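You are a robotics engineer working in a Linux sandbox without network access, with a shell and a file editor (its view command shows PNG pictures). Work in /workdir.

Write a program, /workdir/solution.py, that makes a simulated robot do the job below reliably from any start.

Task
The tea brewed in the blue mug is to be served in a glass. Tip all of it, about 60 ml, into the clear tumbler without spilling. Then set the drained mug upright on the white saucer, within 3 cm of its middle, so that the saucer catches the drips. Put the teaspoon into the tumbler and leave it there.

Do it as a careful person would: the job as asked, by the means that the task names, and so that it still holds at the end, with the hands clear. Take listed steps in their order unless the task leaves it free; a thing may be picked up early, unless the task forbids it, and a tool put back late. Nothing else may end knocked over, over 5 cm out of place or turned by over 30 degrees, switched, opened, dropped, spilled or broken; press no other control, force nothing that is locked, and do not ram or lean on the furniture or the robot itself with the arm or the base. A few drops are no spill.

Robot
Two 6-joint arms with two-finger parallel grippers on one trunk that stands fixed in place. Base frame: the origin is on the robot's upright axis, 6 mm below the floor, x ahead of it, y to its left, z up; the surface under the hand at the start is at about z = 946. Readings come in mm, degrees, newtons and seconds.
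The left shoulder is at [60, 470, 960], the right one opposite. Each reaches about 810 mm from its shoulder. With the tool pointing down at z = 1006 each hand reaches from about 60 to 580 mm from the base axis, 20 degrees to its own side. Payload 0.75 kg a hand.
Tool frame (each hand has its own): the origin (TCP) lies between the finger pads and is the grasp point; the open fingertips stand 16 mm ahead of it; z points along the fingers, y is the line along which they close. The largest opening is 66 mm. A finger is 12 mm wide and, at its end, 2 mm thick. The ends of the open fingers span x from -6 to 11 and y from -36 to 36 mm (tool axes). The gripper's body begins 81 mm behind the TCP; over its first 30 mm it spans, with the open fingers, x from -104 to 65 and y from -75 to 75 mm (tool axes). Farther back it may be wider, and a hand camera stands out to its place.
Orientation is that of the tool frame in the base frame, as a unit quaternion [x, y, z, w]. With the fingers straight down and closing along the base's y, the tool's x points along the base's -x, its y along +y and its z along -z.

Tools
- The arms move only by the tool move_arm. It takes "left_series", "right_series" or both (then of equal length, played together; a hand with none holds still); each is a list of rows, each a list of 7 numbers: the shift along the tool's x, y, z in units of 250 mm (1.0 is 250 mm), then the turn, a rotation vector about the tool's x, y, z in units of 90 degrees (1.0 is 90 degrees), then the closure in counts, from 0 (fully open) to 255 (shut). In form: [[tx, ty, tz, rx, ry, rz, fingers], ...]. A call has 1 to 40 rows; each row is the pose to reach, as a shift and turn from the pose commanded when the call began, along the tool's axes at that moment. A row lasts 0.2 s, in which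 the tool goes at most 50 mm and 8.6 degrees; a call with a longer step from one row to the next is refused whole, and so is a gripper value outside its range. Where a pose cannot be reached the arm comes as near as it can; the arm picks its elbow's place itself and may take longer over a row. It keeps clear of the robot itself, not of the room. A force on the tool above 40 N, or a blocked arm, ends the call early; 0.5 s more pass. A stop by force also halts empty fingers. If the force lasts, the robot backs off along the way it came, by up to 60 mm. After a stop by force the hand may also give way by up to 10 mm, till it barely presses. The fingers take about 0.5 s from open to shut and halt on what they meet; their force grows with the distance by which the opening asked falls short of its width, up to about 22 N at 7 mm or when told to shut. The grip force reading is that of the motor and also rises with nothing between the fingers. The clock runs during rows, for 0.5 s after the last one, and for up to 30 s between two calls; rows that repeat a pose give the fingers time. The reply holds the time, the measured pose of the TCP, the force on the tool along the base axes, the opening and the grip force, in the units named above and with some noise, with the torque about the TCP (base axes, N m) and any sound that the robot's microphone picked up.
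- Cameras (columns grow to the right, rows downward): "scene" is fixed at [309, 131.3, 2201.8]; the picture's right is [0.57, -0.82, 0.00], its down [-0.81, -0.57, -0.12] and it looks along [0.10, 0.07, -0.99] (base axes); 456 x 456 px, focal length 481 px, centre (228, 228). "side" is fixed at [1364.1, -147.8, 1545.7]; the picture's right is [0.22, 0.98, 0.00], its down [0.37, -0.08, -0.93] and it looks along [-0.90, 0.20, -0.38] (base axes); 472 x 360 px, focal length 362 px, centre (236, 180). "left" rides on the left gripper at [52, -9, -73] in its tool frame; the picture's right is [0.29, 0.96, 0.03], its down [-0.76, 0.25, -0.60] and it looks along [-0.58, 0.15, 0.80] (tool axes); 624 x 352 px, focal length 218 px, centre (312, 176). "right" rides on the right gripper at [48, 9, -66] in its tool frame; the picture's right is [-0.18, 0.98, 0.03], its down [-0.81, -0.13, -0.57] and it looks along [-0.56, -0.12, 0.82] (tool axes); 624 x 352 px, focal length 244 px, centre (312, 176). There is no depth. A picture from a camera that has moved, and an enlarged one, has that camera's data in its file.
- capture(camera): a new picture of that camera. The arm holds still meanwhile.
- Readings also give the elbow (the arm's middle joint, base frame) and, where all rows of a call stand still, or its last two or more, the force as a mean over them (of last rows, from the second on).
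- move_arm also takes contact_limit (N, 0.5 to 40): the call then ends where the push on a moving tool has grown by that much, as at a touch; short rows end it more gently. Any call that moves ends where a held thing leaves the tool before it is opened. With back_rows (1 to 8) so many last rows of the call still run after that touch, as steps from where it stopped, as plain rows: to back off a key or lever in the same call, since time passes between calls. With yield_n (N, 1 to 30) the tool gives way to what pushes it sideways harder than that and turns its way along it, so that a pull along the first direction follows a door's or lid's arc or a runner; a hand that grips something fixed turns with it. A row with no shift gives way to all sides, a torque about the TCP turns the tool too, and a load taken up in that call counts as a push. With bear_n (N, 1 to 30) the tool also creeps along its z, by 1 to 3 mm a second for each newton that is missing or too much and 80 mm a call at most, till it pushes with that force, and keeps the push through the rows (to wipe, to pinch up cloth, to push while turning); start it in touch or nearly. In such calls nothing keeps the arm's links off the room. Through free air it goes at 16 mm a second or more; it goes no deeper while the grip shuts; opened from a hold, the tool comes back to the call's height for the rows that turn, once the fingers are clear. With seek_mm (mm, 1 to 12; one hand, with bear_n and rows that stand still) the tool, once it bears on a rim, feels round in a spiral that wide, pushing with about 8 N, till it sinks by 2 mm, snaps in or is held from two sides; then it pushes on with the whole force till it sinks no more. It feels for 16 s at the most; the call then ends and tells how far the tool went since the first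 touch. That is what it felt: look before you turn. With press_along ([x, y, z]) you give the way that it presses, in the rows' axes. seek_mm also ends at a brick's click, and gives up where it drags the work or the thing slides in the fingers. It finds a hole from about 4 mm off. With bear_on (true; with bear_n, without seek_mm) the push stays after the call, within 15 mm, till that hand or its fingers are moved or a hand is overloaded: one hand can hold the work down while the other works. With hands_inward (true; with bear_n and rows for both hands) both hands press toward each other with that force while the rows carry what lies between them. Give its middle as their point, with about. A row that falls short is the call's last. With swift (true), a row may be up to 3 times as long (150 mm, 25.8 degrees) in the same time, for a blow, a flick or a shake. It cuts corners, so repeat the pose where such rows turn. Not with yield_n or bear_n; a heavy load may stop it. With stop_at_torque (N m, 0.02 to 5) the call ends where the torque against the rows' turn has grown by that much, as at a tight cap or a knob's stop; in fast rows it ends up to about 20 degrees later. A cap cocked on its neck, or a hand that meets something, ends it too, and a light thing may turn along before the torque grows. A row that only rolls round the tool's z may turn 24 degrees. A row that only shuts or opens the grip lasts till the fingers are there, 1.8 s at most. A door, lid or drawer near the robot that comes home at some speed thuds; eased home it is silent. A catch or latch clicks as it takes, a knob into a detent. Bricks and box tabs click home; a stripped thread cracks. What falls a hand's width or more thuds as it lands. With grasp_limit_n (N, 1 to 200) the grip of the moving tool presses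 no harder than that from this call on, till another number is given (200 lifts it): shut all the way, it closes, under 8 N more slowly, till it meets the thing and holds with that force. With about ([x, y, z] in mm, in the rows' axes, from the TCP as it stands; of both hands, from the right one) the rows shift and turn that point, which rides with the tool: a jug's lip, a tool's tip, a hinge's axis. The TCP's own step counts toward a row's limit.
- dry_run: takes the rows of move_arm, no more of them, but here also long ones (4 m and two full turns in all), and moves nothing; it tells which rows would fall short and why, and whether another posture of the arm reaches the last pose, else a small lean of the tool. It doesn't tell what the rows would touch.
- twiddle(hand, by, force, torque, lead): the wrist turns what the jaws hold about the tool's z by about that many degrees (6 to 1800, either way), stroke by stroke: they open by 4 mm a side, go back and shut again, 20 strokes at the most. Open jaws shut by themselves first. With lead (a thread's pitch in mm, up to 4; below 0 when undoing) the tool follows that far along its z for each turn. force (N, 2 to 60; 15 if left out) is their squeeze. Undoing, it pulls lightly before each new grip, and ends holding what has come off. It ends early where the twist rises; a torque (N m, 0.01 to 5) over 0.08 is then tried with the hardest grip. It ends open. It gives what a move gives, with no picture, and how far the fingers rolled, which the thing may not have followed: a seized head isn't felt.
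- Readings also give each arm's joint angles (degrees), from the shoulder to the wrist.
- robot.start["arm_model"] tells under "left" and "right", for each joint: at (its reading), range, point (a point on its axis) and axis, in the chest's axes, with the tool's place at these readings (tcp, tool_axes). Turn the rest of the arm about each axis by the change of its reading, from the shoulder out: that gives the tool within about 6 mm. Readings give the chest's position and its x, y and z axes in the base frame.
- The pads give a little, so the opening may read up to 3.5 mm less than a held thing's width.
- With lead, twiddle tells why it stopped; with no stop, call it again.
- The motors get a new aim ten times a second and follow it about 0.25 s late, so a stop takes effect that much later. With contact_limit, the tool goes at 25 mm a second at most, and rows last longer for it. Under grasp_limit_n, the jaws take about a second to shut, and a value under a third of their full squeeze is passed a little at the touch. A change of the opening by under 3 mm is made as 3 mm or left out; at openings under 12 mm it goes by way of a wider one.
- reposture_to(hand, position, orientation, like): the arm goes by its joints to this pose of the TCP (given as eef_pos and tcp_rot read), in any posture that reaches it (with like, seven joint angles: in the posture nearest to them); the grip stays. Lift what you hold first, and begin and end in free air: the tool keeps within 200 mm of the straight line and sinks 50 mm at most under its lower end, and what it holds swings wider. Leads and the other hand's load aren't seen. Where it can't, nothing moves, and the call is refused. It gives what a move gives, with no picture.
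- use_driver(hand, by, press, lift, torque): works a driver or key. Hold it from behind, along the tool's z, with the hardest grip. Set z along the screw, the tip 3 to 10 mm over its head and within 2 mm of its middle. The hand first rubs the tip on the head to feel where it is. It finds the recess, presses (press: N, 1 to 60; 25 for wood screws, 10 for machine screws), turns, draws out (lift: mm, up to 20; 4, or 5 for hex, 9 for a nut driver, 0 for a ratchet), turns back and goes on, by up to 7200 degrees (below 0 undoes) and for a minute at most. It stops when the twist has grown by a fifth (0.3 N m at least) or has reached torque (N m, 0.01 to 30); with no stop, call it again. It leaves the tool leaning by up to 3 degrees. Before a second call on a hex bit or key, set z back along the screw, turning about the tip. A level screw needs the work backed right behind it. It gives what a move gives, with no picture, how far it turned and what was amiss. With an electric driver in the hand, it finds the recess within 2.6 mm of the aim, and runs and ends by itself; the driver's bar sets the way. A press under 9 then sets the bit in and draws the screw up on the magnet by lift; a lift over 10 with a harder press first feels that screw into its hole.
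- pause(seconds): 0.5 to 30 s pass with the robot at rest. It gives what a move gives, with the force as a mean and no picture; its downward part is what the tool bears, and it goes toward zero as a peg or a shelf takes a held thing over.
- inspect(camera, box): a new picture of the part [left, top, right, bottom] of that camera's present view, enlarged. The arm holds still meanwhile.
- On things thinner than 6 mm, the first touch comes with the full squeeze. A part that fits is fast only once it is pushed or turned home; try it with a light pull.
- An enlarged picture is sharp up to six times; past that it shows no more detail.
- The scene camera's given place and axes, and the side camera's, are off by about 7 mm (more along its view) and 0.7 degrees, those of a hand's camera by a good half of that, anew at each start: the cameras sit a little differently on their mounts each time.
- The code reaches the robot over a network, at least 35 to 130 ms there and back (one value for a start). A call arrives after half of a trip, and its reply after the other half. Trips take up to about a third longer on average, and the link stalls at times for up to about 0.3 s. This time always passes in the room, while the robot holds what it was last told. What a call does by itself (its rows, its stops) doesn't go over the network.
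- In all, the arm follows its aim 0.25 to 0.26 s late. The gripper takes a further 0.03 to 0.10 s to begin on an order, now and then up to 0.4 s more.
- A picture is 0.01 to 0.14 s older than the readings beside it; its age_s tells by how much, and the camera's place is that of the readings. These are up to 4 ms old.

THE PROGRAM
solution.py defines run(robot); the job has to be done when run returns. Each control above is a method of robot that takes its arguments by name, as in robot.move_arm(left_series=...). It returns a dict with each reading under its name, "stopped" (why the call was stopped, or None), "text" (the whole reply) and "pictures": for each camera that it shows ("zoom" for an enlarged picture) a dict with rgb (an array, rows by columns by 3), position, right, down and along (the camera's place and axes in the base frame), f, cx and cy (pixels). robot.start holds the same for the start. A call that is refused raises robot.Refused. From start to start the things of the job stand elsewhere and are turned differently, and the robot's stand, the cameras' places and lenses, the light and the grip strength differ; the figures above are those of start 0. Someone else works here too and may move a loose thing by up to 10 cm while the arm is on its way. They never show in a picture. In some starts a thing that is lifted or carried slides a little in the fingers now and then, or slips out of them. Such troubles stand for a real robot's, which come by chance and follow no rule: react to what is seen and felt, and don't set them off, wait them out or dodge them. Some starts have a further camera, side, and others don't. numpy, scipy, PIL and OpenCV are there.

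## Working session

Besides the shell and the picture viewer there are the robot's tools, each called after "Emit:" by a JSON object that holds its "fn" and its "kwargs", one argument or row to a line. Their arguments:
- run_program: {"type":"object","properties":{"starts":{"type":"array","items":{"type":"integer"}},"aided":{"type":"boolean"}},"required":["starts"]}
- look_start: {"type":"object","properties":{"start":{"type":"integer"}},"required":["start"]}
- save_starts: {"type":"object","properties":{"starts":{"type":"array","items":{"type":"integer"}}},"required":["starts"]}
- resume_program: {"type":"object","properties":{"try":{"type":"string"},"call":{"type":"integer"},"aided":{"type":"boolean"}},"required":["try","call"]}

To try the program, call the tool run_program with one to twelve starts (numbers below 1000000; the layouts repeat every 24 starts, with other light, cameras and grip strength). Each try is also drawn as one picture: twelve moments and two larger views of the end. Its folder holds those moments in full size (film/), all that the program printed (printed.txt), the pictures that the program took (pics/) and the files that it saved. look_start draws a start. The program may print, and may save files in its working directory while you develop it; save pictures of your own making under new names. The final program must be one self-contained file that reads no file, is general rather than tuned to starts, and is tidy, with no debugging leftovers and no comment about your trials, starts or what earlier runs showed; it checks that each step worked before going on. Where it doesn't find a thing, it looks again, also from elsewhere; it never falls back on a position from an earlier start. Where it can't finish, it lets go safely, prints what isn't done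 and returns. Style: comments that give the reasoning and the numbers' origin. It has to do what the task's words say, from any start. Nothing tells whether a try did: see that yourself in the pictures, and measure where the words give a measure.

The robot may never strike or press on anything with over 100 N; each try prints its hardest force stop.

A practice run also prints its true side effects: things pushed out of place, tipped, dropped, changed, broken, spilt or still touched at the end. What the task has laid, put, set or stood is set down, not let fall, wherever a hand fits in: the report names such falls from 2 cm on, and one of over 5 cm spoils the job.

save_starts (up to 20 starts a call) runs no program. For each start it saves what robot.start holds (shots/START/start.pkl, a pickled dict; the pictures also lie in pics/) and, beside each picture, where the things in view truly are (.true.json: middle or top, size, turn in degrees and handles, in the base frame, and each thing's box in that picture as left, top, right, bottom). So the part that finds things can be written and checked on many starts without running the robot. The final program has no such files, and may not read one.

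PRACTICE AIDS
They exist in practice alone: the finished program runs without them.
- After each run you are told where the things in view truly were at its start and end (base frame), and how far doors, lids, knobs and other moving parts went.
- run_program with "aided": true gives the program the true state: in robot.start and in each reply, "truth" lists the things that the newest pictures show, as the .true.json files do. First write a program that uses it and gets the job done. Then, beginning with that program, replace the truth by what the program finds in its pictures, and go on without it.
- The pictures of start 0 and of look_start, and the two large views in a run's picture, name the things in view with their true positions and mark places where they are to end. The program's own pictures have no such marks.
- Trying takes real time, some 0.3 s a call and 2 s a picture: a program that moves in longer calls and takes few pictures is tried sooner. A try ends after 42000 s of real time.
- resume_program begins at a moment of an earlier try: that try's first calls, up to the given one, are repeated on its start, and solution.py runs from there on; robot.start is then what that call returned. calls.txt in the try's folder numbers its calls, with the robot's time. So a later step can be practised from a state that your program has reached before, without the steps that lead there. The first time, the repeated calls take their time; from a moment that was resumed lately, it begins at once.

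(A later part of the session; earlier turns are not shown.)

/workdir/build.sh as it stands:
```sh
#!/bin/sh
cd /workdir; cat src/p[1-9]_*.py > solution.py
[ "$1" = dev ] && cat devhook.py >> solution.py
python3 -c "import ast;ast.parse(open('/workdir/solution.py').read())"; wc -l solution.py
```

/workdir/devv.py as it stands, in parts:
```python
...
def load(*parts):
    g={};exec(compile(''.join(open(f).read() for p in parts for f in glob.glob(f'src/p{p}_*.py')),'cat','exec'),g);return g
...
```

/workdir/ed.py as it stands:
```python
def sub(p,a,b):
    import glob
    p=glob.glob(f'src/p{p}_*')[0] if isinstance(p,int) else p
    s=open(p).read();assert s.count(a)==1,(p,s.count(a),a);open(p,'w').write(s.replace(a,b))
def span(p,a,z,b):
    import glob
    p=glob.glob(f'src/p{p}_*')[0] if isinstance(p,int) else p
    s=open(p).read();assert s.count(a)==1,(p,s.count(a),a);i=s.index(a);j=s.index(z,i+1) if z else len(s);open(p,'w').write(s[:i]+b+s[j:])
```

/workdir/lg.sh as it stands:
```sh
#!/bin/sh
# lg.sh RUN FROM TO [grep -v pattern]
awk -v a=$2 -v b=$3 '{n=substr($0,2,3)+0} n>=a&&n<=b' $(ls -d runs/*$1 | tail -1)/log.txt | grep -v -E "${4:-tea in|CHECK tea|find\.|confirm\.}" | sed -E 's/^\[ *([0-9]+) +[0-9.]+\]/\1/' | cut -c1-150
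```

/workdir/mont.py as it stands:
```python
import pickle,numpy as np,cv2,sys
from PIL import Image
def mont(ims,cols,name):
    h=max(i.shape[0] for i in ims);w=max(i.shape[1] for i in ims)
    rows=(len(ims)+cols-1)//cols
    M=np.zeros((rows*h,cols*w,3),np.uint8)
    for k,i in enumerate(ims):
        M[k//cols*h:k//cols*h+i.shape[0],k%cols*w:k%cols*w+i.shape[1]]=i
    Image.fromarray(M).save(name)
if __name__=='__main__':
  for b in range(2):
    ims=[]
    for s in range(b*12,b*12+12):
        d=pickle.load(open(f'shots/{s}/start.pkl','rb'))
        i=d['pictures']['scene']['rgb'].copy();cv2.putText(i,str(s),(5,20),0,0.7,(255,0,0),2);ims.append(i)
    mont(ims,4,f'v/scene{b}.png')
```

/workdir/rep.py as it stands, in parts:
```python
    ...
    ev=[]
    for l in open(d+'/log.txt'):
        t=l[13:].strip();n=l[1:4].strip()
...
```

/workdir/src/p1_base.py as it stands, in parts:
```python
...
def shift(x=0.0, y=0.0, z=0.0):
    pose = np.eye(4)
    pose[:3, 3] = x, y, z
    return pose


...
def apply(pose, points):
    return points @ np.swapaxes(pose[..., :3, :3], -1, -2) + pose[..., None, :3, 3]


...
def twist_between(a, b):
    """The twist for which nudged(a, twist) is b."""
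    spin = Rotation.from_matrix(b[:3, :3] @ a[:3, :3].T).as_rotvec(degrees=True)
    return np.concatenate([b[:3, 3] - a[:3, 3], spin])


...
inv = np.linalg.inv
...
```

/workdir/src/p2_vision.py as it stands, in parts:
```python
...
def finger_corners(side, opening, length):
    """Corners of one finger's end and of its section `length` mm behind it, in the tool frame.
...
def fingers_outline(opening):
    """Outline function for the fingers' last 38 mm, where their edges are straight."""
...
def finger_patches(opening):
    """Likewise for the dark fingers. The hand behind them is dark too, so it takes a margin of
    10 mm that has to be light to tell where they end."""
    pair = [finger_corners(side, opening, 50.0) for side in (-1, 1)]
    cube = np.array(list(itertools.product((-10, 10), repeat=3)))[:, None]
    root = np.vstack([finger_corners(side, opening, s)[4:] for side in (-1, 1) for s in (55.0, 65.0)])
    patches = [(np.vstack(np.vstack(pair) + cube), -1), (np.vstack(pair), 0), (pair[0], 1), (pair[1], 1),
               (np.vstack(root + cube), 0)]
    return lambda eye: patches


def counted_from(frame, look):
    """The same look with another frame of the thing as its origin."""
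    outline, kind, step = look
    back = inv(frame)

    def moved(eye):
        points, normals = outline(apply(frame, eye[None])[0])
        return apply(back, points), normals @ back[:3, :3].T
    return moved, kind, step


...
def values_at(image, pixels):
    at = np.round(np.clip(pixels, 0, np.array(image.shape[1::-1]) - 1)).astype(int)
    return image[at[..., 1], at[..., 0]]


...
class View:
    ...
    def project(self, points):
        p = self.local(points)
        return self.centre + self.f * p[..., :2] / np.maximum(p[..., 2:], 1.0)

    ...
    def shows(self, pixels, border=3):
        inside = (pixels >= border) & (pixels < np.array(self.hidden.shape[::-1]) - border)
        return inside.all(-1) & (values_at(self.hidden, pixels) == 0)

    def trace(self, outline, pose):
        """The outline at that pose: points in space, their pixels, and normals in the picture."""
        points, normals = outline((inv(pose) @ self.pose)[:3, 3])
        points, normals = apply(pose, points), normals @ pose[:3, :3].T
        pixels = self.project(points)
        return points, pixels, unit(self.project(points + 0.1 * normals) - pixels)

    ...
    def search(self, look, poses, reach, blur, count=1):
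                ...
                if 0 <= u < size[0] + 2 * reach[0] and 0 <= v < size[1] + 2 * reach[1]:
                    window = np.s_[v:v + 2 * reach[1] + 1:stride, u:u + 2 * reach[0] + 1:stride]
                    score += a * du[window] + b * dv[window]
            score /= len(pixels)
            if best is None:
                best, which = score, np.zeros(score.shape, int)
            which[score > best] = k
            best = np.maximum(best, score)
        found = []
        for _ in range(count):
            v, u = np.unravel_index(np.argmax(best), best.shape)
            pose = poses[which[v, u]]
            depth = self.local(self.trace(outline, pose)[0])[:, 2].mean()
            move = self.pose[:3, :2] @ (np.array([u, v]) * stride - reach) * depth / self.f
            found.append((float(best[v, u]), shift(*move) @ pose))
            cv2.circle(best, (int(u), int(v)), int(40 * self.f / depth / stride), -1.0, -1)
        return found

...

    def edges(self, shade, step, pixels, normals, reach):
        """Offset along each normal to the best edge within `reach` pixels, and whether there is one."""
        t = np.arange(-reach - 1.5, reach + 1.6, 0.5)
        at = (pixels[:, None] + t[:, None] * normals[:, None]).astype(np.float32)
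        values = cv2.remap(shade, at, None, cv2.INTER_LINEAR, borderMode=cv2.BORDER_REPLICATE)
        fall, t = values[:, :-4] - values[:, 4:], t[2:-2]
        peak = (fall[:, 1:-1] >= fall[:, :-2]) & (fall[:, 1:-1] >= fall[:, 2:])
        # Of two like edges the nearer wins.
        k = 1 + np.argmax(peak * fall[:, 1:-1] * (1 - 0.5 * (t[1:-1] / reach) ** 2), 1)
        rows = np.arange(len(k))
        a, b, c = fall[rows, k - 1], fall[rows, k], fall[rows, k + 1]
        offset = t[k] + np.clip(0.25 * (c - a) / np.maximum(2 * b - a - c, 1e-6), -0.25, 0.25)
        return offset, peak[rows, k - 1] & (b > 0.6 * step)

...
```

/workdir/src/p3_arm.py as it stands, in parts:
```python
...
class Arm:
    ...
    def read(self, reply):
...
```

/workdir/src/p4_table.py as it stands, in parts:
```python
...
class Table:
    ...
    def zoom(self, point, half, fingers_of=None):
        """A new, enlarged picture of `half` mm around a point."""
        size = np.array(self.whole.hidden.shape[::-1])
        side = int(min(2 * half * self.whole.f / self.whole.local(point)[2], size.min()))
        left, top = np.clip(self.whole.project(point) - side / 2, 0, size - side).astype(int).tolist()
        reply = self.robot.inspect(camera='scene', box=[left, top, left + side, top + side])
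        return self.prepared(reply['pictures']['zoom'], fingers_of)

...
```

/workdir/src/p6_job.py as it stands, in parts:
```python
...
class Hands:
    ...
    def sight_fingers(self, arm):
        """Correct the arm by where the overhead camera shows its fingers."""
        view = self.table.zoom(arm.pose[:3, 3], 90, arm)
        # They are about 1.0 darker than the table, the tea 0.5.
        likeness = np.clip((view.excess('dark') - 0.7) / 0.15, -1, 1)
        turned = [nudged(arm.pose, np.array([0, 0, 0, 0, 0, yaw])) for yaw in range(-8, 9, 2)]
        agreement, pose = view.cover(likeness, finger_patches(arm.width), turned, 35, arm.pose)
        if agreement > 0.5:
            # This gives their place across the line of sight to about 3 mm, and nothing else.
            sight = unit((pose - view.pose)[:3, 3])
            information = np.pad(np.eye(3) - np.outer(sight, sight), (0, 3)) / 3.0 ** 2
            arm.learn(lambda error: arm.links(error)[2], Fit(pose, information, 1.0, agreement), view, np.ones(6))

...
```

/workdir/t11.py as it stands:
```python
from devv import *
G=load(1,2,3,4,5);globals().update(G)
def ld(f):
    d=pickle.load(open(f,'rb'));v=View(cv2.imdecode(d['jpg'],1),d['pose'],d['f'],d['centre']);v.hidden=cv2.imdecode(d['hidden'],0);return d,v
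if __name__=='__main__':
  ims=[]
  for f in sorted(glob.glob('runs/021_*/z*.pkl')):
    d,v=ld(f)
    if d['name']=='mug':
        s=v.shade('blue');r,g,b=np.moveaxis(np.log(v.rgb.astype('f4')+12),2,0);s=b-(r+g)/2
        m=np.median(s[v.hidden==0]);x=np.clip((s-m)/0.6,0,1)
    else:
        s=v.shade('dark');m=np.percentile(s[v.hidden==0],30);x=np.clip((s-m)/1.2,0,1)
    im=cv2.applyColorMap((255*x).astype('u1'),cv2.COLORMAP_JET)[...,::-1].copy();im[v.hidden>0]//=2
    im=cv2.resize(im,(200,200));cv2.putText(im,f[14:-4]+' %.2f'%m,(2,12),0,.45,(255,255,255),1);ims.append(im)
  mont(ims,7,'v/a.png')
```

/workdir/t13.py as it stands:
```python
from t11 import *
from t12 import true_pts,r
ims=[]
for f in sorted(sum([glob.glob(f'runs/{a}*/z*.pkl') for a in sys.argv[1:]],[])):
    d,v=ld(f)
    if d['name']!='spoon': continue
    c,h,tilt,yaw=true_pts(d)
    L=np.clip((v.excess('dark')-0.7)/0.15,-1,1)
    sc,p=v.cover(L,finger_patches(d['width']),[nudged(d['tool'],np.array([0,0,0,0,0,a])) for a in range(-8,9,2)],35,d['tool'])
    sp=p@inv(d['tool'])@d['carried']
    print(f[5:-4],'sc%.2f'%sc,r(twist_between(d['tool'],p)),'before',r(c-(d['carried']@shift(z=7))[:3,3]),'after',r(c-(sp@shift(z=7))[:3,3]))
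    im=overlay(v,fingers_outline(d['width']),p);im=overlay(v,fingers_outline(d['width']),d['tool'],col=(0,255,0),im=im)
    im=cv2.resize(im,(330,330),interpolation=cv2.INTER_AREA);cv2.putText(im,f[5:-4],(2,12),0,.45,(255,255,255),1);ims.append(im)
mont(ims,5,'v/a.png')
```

View /workdir/v/a.png

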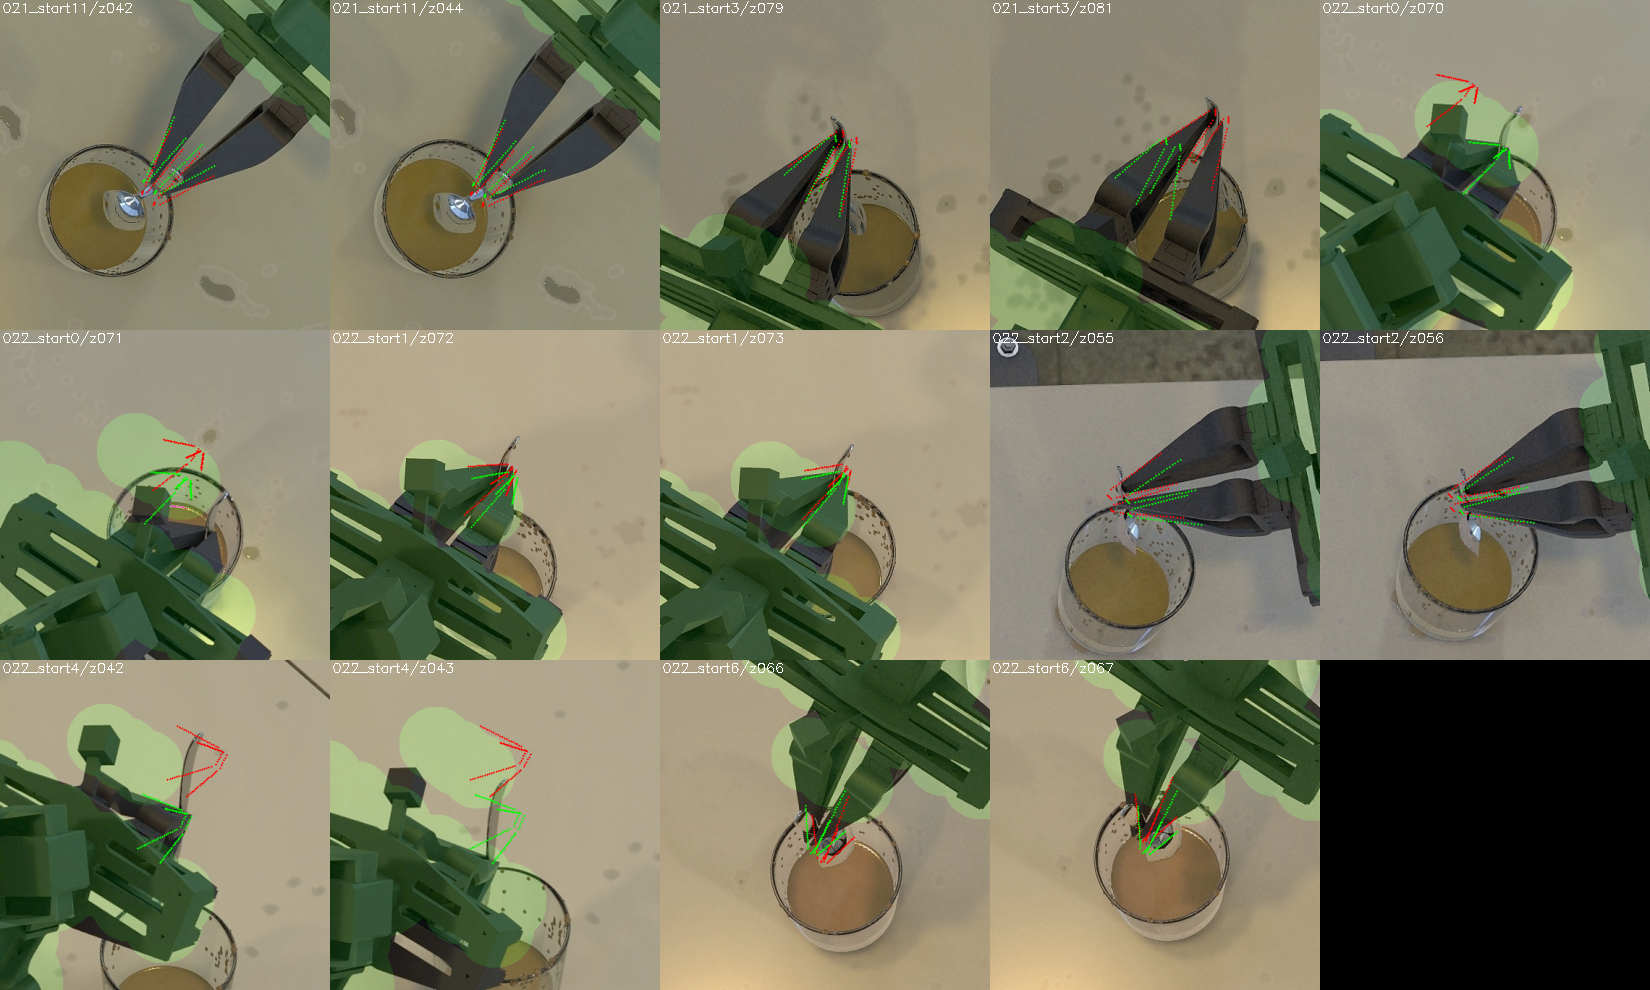

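```bash
cd /workdir && python3 - <<'E'
from ed import *
span(2,"        found = []\n        for pose in poses:\n            shape","    def edges",'''        padded, (rows, columns) = np.pad(field, reach), field.shape
        found = []
        for pose in poses:
            shape = np.zeros_like(field)
            for points, value in patches((inv(pose) @ self.pose)[:3, 3]):
                corners = 16 * ((self.project(apply(pose, points)) + 0.5) / scale - 0.5)
                cv2.fillConvexPoly(shape, cv2.convexHull(corners.astype(np.int32)), value, shift=4)
            _, score, _, (u, v) = cv2.minMaxLoc(cv2.matchTemplate(padded, shape, cv2.TM_CCORR))
            # Less than 200 square mm in view prove little.
            area = np.abs(shape[padded[v:v + rows, u:u + columns] != 0]).sum() + 200
            # Where the picture leaves a turn open, the believed one wins: 10 degrees cost 50 square mm.
            found.append((score - 0.5 * np.sum(twist_between(believed, pose)[3:] ** 2), score / area,
                          shift(*self.pose[:3, :2] @ (u - reach, v - reach)) @ pose))
        return max(found, key=first)[1:]

''')
span(2,'    """Likewise for the dark fingers.',"def counted_from",'''    """Likewise for the dark fingers. The hand behind them is dark too, so it takes a light margin of
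    10 mm to tell where they end. It counts half, so that bare table alone comes out below zero."""
    pair = [finger_corners(side, opening, 50.0) for side in (-1, 1)]
    cube = np.array(list(itertools.product((-10, 10), repeat=3)))[:, None]
    root = np.vstack([finger_corners(side, opening, s)[4:] for side in (-1, 1) for s in (55.0, 65.0)])
    patches = [(np.vstack(np.vstack(pair) + cube), -0.5), (np.vstack(pair), 0), (pair[0], 1), (pair[1], 1),
               (np.vstack(root + cube), 0)]
    return lambda eye: patches


''')
E
python3 t13.py 021 022
```

```text
021_start11/z042 sc0.59 [5, 1, -2, 0, 0, 2] before [3, 1, 4] after [-2, 0, 6]
021_start11/z044 sc0.61 [4, 1, -1, 0, 0, -4] before [3, 1, 4] after [0, 1, 6]
021_start3/z079 sc0.71 [1, -2, 0, 0, 0, -4] before [-5, -1, 3] after [-6, 2, 2]
021_start3/z081 sc0.70 [8, -27, 3, 0, 0, -6] before [2, -25, 6] after [-5, 3, 4]
022_start0/z070 sc0.58 [18, 35, 4, 0, 0, -4] before [-2, 3, -5] after [-20, -31, -9]
022_start0/z071 sc0.58 [16, 38, 4, 0, 0, -2] before [-17, -26, -12] after [-33, -64, -16]
022_start1/z072 sc0.61 [3, 4, 1, 0, 0, -4] before [-5, 5, 0] after [-8, 1, 0]
022_start1/z073 sc0.52 [3, 2, 0, 0, 0, -2] before [-8, 1, -1] after [-11, -1, -1]
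022_start2/z055 sc0.67 [-5, -6, 1, 0, 0, 0] before [-6, -5, -4] after [-1, 2, -5]
022_start2/z056 sc0.68 [-2, 0, 1, 0, 0, 2] before [-2, 0, -2] after [0, 0, -2]
022_start4/z042 sc0.69 [12, 32, 20, 0, 0, -8] before [-2, -1, 3] after [-15, -32, -17]
022_start4/z043 sc0.70 [-4, 29, 20, 0, 0, -8] before [-9, -16, -20] after [-6, -44, -39]
022_start6/z066 sc0.56 [0, -5, 1, 0, 0, 2] before [-1, -3, 11] after [0, 3, 10]
022_start6/z067 sc0.56 [3, -7, 1, 0, 0, 4] before [3, -5, 11] after [0, 2, 10]
```

```bash
cd /workdir && python3 - <<'E'
from ed import *
sub(2,"""so it takes a light margin of
    10 mm to tell where they end. It counts half, so that bare table alone comes out below zero.\"\"\"""","""so it takes a margin of
    10 mm that has to be light to tell where they end.\"\"\"""")
sub(2,"+ cube), -0.5)","+ cube), -1)")
sub(6,'''        """Correct the arm by where the overhead camera shows its fingers."""
        view = self.table.zoom(arm.pose[:3, 3], 90, arm)
''','''        """Correct the arm by where the overhead camera shows its fingers, unless the hand hides them."""
        view = self.table.zoom(arm.pose[:3, 3], 90, arm)
        if view.shows(view.trace(fingers_outline(arm.width), arm.pose)[1]).mean() < 0.8:
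            return
''')
sub(6,"finger_patches(arm.width), turned, 35, arm.pose)\n        if agreement > 0.5:","finger_patches(arm.width), turned, 25, arm.pose)\n        if agreement > 0.55:")
E
sed -i "s/print(f\[5:-4\],/print(f[5:-4],'free %.2f'%v.shows(v.trace(fingers_outline(d['width']),d['tool'])[1]).mean(),/" t13.py; python3 t13.py 021 022 | cut -c1-50
cat > gl.py <<'E'
# gl.py RUN : glass zoom at first survey and after the pour
import sys,glob,re,cv2,numpy as np
from mont import mont
ims=[]
for d in sorted(sum([glob.glob(f'runs/{a}*') for a in sys.argv[1:]],[])):
    L=open(d+'/log.txt').read().split('\n');ns=[];poured=False;pre=None
    for i,l in enumerate(L):
        if '== pour' in l: poured=True
        if 'find glass (' in l:
            n=int(re.findall(r'fit (\d+)',L[i-1])[0])
            if not poured: pre=n
            else: ns=[pre,n];break
    for n in ns:
        im=cv2.resize(cv2.imread(f'{d}/f{n:03d}.jpg')[...,::-1],(400,400),interpolation=cv2.INTER_AREA);cv2.putText(im,d[5:],(2,390),0,.5,(255,255,255),1);ims.append(im)
mont(ims,4,'v/a.png')
E
python3 gl.py 022
```

```text
021_start11/z042 free 1.00 sc0.67 [6, 0, -2, 0, 0,
021_start11/z044 free 1.00 sc0.67 [5, 0, -2, 0, 0,
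021_start3/z079 free 1.00 sc0.75 [2, -4, 1, 0, 0, 
021_start3/z081 free 1.00 sc0.76 [8, -28, 3, 0, 0,
022_start0/z070 free 0.08 sc0.73 [18, 35, 4, 0, 0,
022_start0/z071 free 0.08 sc0.74 [16, 4, 2, 0, 0, 
022_start1/z072 free 0.20 sc0.74 [3, 4, 1, 0, 0, -
022_start1/z073 free 0.21 sc0.68 [4, 1, 0, 0, 0, -
022_start2/z055 free 1.00 sc0.72 [-4, -10, 1, 0, 0
022_start2/z056 free 1.00 sc0.73 [-2, -5, 0, 0, 0,
022_start4/z042 free 0.70 sc0.82 [12, 32, 20, 0, 0
022_start4/z043 free 0.72 sc0.82 [-4, 29, 20, 0, 0
022_start6/z066 free 0.88 sc0.63 [-5, 2, -1, 0, 0,
022_start6/z067 free 0.88 sc0.63 [3, -6, 1, 0, 0, 
```

View /workdir/v/a.png

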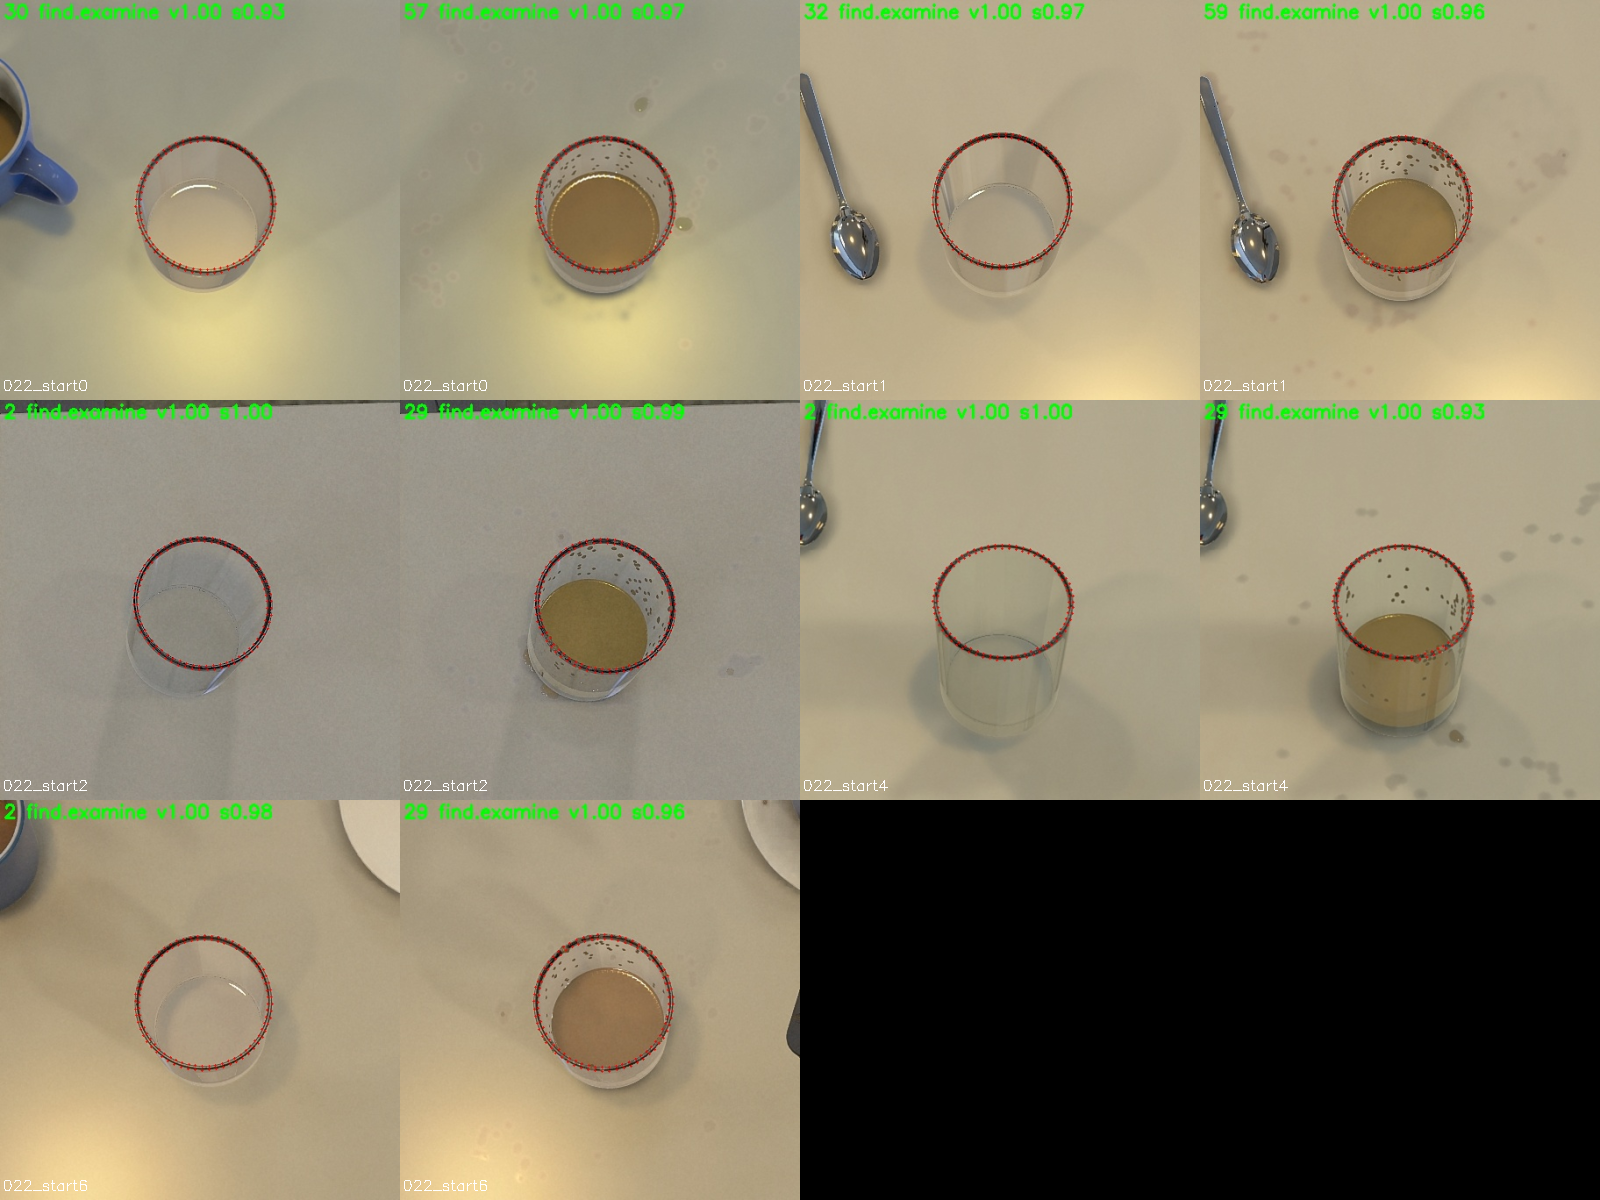

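```bash
cd /workdir && python3 - <<'E'
from ed import *
sub(6,'''        if view.shows(view.trace(fingers_outline(arm.width), arm.pose)[1]).mean() < 0.8:
            return
''','')
sub(6,"        if agreement > 0.55:\n",'''        spine = [finger_corners(side, arm.width, s)[4:].mean(0) for side in (-1, 1) for s in range(8, 50, 4)]
        plain = values_at((likeness > 0) & (view.hidden == 0), view.project(apply(pose, np.array(spine))))
        if agreement > 0.55 and plain.mean() > 0.7:
''')
E
python3 - <<'E'
s=open('/workdir/t13.py').read()
s=s.replace("v.shows(v.trace(fingers_outline(d['width']),d['tool'])[1]).mean()","values_at((L>0)&(v.hidden==0),v.project(apply(p,np.array([finger_corners(side,d['width'],s)[4:].mean(0) for side in (-1,1) for s in range(8,50,4)])))).mean()")
open('/workdir/t13.py','w').write(s)
E
python3 t13.py 021 022 | cut -c1-40; ./lg.sh 022_start0 18 34; python3 -c "
import pickle;d=pickle.load(open('/workdir/runs/022_start0/z070.pkl','rb'));print(d['truth']['tumbler'],d['truth']['blue mug'])"
```

```text
021_start11/z042 free 1.00 sc0.67 [6, 0,
021_start11/z044 free 0.91 sc0.67 [5, 0,
021_start3/z079 free 0.95 sc0.75 [2, -4,
021_start3/z081 free 1.00 sc0.76 [8, -28
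022_start0/z070 free 0.00 sc0.73 [18, 35
022_start0/z071 free 0.00 sc0.74 [16, 4,
022_start1/z072 free 0.00 sc0.74 [3, 4, 
022_start1/z073 free 0.00 sc0.68 [4, 1, 
022_start2/z055 free 0.95 sc0.72 [-4, -1
022_start2/z056 free 1.00 sc0.73 [-2, -5
022_start4/z042 free 0.05 sc0.82 [12, 32
022_start4/z043 free 0.00 sc0.82 [-4, 29
022_start6/z066 free 0.27 sc0.63 [-5, 2,
022_start6/z067 free 0.27 sc0.63 [3, -6,
18  move l 2 at [643 373 1048] off [0.6 -0.3 -0.1 0.2 -0.5 0.0] q [-16 27 63 26 61 -46] w 31.9 
20   fit 13 approach.sight_ahead v0.43 s0.71 blue [-1.3 -0.1 -1.3 -0.4 1.0 0.6]
20   learn left d [0 0 -0.3 0.1 -0.2 -0.3] res [-0.5 -0.1 0.2 -0.3 0.7 0.3] slip  sc 1.9
21  move l 1 at [645 373 1046] off [0.3 -0.9 1.1 0.1 -0.7 -0.1] q [-16 27 62 26 61 -46] w 31.9 
22  move l 5 at [659 380 1024] off [-0.8 -0.2 -1.0 0 -0.5 0.2] q [-15 30 61 26 59 -46] w 31.9 
23    TRUTH blue mug [665, 326, 993] -99 0 [946, 1041] [[656, 273, 1001]]
23  move l 1 at [660 380 1024] off [0.1 -0.2 -1.0 0.1 -0.5 0.2] q [-15 31 61 26 59 -46] w 16.1 T
24    TRUTH blue mug [666, 328, 994] -98 1 [945, 1043] [[658, 275, 1003]]
24  open 0.0 9.2
25 == lift
26    TRUTH blue mug [649, 365, 994] -81 1 [946, 1042] [[657, 311, 1001]]
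26  move l 7 at [633 385 1078] off [-3.1 -0.1 8.5 -0.3 -1.4 0.0] q [-15 23 62 25 63 -43] w 0.0 
26 TROUBLE in carry the mug has slipped out of the jaws
26 == recover
27    TRUTH blue mug [650, 366, 993] -80 0 [946, 1041] [[659, 313, 1001]]
27 STOPPED move_arm stopped in row 1 (left hand): the held thing left the tool; the commanded pose is now the measured one
28  move l 5 at [633 385 1078] off [21.5 8.1 -26.1 0 0 0.0] q [-15 23 62 25 63 -43] w 0.0 
29  swing l at [300 470 1158] off [0 0.1 0.3 0.1 -0.3 0.1] q [1 -18 89 -1 111 1]
29 == survey
31 find saucer ('[338.9 102.0 940.0]', '0.0', 'above', '-0.4')
32 find glass ('[541.0 255.3 940.0]', '0', 'above', '-1.9')
34 find mug ('[646.9 383.5 940.0]', '-80.2', 'above', '1.8')
{'name': 'tumbler', 'centre': [542.0, 256.0, 992.0], 'size': [80.0, 78.0, 92.0], 'yaw': 122.0, 'tilt': 0, 'foot_top_z': [946.0, 1038.0]} {'name': 'blue mug', 'centre': [340.0, 81.0, 999.0], 'size': [116.0, 78.0, 95.0], 'yaw': -109.0, 'tilt': 0, 'foot_top_z': [952.0, 1047.0], 'handles': [[323.0, 30.0, 1007.0]]}
```

```bash
cd /workdir && ./lg.sh 022_start0 6 6 | grep best; ./lg.sh 022_start0 35 35 | grep best; ./lg.sh 022_start0 50 76 | cut -c1-140; echo; ./lg.sh 022_start1 6 6 | grep best; ./lg.sh 022_start1 21 46 | cut -c1-140
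```

```text
6 best_hold inf None
6 best_hold 2.49 left 1 mug p[-36 -12 85] z[-0.32 0.56 -0.77] x[0.38 -0.66 -0.64] serves=False
35 best_hold inf None
35 best_hold 2.51 left 1 mug p[-38 7 85] z[0 0.64 -0.77] x[0 -0.77 -0.64] serves=False
50  move l 1 at [632 418 1047] off [0.8 -1.0 2.9 -0.1 -0.7 0.1] q [-8 20 74 14 50 -25] w 31.9 
51  move l 1 at [630 420 1042] off [-1.2 1.4 -2.6 0.1 -0.1 0.1] q [-8 19 75 14 50 -24] w 31.9 
52  move l 1 at [633 420 1045] off [2.0 1.2 0 0 -0.4 0.1] q [-8 20 74 14 50 -24] w 31.9 
53  move l 5 at [647 423 1026] off [-1.1 1.0 1.4 -0.1 -0.5 0.2] q [-7 23 73 14 48 -24] w 31.9 
54    TRUTH blue mug [651, 368, 993] -79 0 [946, 1041] [[661, 315, 1001]]
54  move l 1 at [648 423 1026] off [0.5 0.9 1.5 -0.2 -0.6 0.2] q [-7 23 72 14 48 -24] w 16.1 T
55    TRUTH blue mug [654, 370, 994] -76 1 [945, 1043] [[667, 318, 1003]]
55  open 0.0 8.1
56 == lift
57    TRUTH blue mug [637, 376, 1035] -71 7 [981, 1088] [[654, 325, 1041]]
57  move l 7 at [623 426 1071] off [0.2 0.8 1.5 0.4 -0.5 -0.1] q [-8 17 73 13 53 -22] w 6.3 
57   held mug [634.9 316.2 1040.7] tilt 0.7 yaw -80.3 TRUE-BELIEF [18.1 8.1 -5.7]
58   fit 27 lift.sight_mug v0.52 s0.97 blue [0.5 -0.8 0.4 0.1 -0.3 -0.8]
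58   learn left d [-0.5 1.6 0.2 -0.5 -0.2 1.4] res [-0.3 -0.4 0.1 0.1 -0.3 0.8] slip [0.2 0 -0.1 -6.2 -5.8 -4.1] sc 4.4
58   held mug [653.4 322.5 1038.1] tilt 6.7 yaw -71.7 TRUE-BELIEF [-0.4 1.8 -3.1]
59    TRUTH blue mug [626, 370, 1042] -79 1 [994, 1091] [[636, 318, 1050]]
59  move l 3 at [623 425 1077] off [-0.6 -0.4 7.3 0.1 -1.1 -0.1] q [-4 19 66 0 60 -7] w 6.3 
59   held mug [634.5 314.9 1047.4] tilt 1.1 yaw -80.2 TRUE-BELIEF [0.5 2.4 -3.4]
59 plan 0.41 1.0 (1, '[500 400 940]')
59 == put_aside
60    TRUTH blue mug [502, 384, 1034] -89 1 [986, 1082] [[503, 330, 1042]]
60  move l 7 at [507 437 1068] off [0 -0.2 -1.6 0.1 0 -0.2] q [-1 -3 97 -10 53 10] w 6.3 
60   held mug [499.7 326.8 1038.1] tilt 0.1 yaw -90.2 TRUE-BELIEF [2.3 2.5 -2.1]
61    TRUTH blue mug [501, 384, 1034] -89 0 [986, 1082] [[502, 330, 1042]]
61   fit 28 put_aside.sight_mug v0.74 s0.90 blue [-0.1 -0.5 1.1 0.3 -0.3 -0.7]
61   learn left d [0.7 1.4 0.9 0 -0.3 0.2] res [0 0.1 0.3 0.1 -0.1 0.4] slip [0.4 0.1 -0.4 -6.8 -5.8 -4.5] sc 5.2
61   held mug [501.9 328.4 1038.8] tilt 0.4 yaw -89.3 TRUE-BELIEF [-0.9 0.9 -2.8]
61 == set_down
62    TRUTH blue mug [500, 385, 1000] -89 0 [953, 1048] [[501, 331, 1008]]
62  move l 5 at [508 439 1035] off [-0.2 1.6 -1.3 0.3 0 0.1] q [0 -2 103 -11 47 13] w 6.3 
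63    TRUTH blue mug [500, 383, 1000] -90 0 [952, 1047] [[500, 329, 1007]]
63  move l 1 at [507 437 1034] off [-0.3 -0.6 -2.2 0.3 0 -0.3] q [-1 -2 103 -11 47 13] w 6.3 
64    TRUTH blue mug [501, 382, 1002] -90 0 [954, 1049] [[501, 329, 1009]]
64  move l 1 at [508 436 1036] off [0.1 -1.1 -0.6 0.2 -0.3 -0.3] q [-1 -2 103 -11 47 13] w 6.3 
65    TRUTH blue mug [499, 383, 996] -90 0 [949, 1044] [[499, 329, 1004]]
65  move l 2 at [506 437 1031] off [-1.7 -0.7 -1.2 0.3 -0.1 -0.3] q [-1 -2 104 -11 46 13] w 6.3 T
66    TRUTH blue mug [500, 383, 993] -90 0 [945, 1041] [[500, 329, 1001]]
66  move l 2 at [507 437 1028] off [-0.9 -0.6 -0.4 0.4 -0.4 -0.4] q [-1 -2 104 -11 46 13] w 6.1 T
67    TRUTH blue mug [501, 383, 994] -89 1 [945, 1042] [[502, 329, 1002]]
67  move l 2 at [508 437 1028] off [0.4 -0.3 3.2 0.2 -0.9 -0.1] q [-1 -2 104 -12 45 13] w 6.1 T
68    TRUTH blue mug [503, 383, 994] -89 1 [945, 1043] [[503, 329, 1003]]
68  move l 4 at [509 438 1028] off [1.2 0.6 7.1 -0.1 -1.2 0.1] q [0 -2 105 -12 44 13] w 6.1 T
69 == let_go
70    TRUTH blue mug [504, 382, 993] -86 0 [946, 1041] [[508, 329, 1001]]
70  open 18.0 18.1
71  move l 8 at [484 442 1066] off [0.4 -0.5 1.9 0.1 -0.7 0] q [0 -8 104 -12 50 13] w 18.1 
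72  open 0.0 0.0
73  move l 3 at [480 443 1085] off [-0.7 -0.5 0.8 -0.1 -0.8 -0.4] q [1 -9 102 -12 53 13] w 0.0 
74  move l 7 at [482 445 1178] off [1.5 1.5 -1.9 -0.1 -0.5 -0.1] q [1 -7 81 -10 72 10] w 0.0 
75  open 66.0 66.0
76  swing l at [299 469 1158] off [-0.3 -0.9 0.1 -0.1 -0.3 -0.3] q [1 -18 89 -3 111 4]
76 == survey

6 best_hold inf None
6 best_hold 2.45 right 1 mug p[72 0 59] z[0 0.83 -0.56] x[0 -0.56 -0.83] serves=True
21  move r 1 at [524 -87 1009] off [0.8 0.2 -0.3 0 -0.3 0.0] q [49 26 82 -57 36 73] w 24.4 
22  move r 5 at [544 -83 996] off [-0.4 -0.4 0.8 0.2 -0.6 -0.1] q [47 30 78 -57 35 73] w 24.4 
23    TRUTH blue mug [547, -26, 979] -74 0 [932, 1027] [[561, -77, 987]]
23  move r 2 at [548 -81 998] off [0.3 0.5 -0.4 0.5 -0.6 0] q [47 30 76 -56 35 72] w 16.2 T
24    TRUTH blue mug [547, -25, 980] -74 1 [932, 1029] [[562, -76, 990]]
24  open 0.0 11.4
25 == lift
26    TRUTH blue mug [549, -27, 1022] -75 6 [967, 1076] [[563, -77, 1034]]
26  move r 6 at [550 -82 1045] off [2.1 -0.3 1.4 0.3 -0.9 0.0] q [47 28 71 -48 40 62] w 10.6 
26   held mug [550.5 -83.3 1041.4] tilt 1.0 yaw -76.8 TRUE-BELIEF [1.5 1.5 0.6]
27   fit 14 lift.sight_mug v0.87 s0.84 blue [-0.3 0.1 3.0 1.3 0.2 1.0]
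27   learn right d [2.8 0 2.7 -1.5 -1.0 1.2] res [0.7 0.2 -1.4 -0.2 0 1.0] slip [-0.7 0 0.8 1.0 4.6 -2.7] sc 4.9
27   held mug [554.2 -83.3 1044.4] tilt 5.4 yaw -74.9 TRUE-BELIEF [-2.1 1.5 -2.4]
28    TRUTH blue mug [546, -27, 1020] -77 1 [971, 1069] [[558, -79, 1029]]
28  move r 2 at [547 -83 1042] off [0.2 -1.3 -1.6 -0.4 -0.5 -0.1] q [48 27 77 -58 36 76] w 10.6 
28   held mug [548.6 -84.3 1038.4] tilt 0.6 yaw -76.8 TRUE-BELIEF [-1.5 0.5 -1.4]
28 plan inf 1.0 None
28 plan 2.03 1.0 (1, '[340 160 940]')
28 == put_aside
29    TRUTH blue mug [358, 152, 1032] -59 1 [984, 1081] [[385, 106, 1041]]
29  move r 14 at [373 98 1054] off [-1.5 0.4 11.0 0.7 -0.7 0.2] q [71 34 62 -55 44 74] w 10.6 
29   held mug [375.1 97.3 1051.0] tilt 1.0 yaw -59.8 TRUE-BELIEF [-1.0 4.0 -2.0]
30   fit 15 put_aside.sight_mug v1.00 s0.87 blue [0.2 0.3 -5.7 1.2 -0.9 -0.2]
30   learn right d [0.5 1.9 0 0.2 -0.1 -0.1] res [0.4 1.0 -4.8 1.2 -0.5 0.3] slip [-0.7 0 1.4 0.1 0.5 -1.3] sc 5.3
30   held mug [376.2 99.7 1050.7] tilt 5.7 yaw -59.9 TRUE-BELIEF [-2.1 1.5 -1.7]
30 == set_down
31    TRUTH blue mug [357, 147, 983] -59 6 [930, 1037] [[385, 101, 994]]
31  move r 6 at [374 96 1008] off [0 -1.4 -2.9 -0.5 -0.3 0.1] q [70 36 64 -51 44 71] w 10.6 
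32    TRUTH blue mug [358, 149, 989] -59 5 [936, 1042] [[386, 103, 999]]
32  move r 1 at [375 98 1013] off [0.8 0.6 2.1 -0.1 -0.6 0.2] q [70 37 63 -51 45 71] w 10.6 
33    TRUTH blue mug [357, 148, 987] -59 5 [933, 1040] [[385, 103, 997]]
33  move r 1 at [375 97 1011] off [0.4 0.2 0.4 -0.1 -0.6 0.3] q [70 37 63 -51 44 71] w 10.6 
34    TRUTH blue mug [358, 148, 983] -59 5 [930, 1035] [[385, 102, 993]]
34  move r 2 at [375 97 1007] off [0.6 -0.6 -0.2 0.3 -0.5 0] q [70 37 64 -53 44 73] w 10.6 T
35  move r 2 at [375 97 1007] off [0.4 -0.4 3.9 0.3 -0.8 0] q [70 37 65 -53 44 73] w 10.6 T
36    TRUTH blue mug [358, 148, 982] -60 4 [931, 1033] [[385, 102, 991]]
36  move r 4 at [374 97 1005] off [0.3 -0.2 6.0 1.2 -0.7 -0.4] q [70 37 65 -54 43 75] w 10.4 T
37    TRUTH blue mug [359, 148, 982] -60 4 [930, 1034] [[386, 103, 992]]
37 == let_go
38    TRUTH blue mug [357, 146, 980] -62 1 [932, 1028] [[383, 99, 988]]
38  move r 4 at [372 94 1002] off [0.3 -1.2 1.6 0.5 -0.1 -0.1] q [71 36 68 -57 42 78] w 11.6 T
39    TRUTH blue mug [357, 146, 979] -61 0 [932, 1027] [[383, 99, 987]]
39  open 15.1 15.6
40  open 18.0 18.6
41  move r 8 at [338 76 1023] off [-1.0 -0.1 -0.6 0.4 -0.2 -0.1] q [74 29 75 -58 44 81] w 18.6 
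42  open 0.0 0.0
43  move r 5 at [321 65 1053] off [-1.4 0.7 0.5 0.4 -0.3 0.3] q [75 24 77 -56 47 78] w 0.0 
44  move r 9 at [314 31 1183] off [0 -1.4 3.0 0.8 -0.7 0.1] q [75 16 64 -45 59 59] w 0.0 
45  open 66.0 66.0
46  swing r at [300 -472 1158] off [-0.8 -1.0 0.9 -0.3 -0.8 0.0] q [2 -19 91 0 108 5]
46 == survey
```

```bash
cd /workdir && ./build.sh dev
```

```text
1833 solution.py
```

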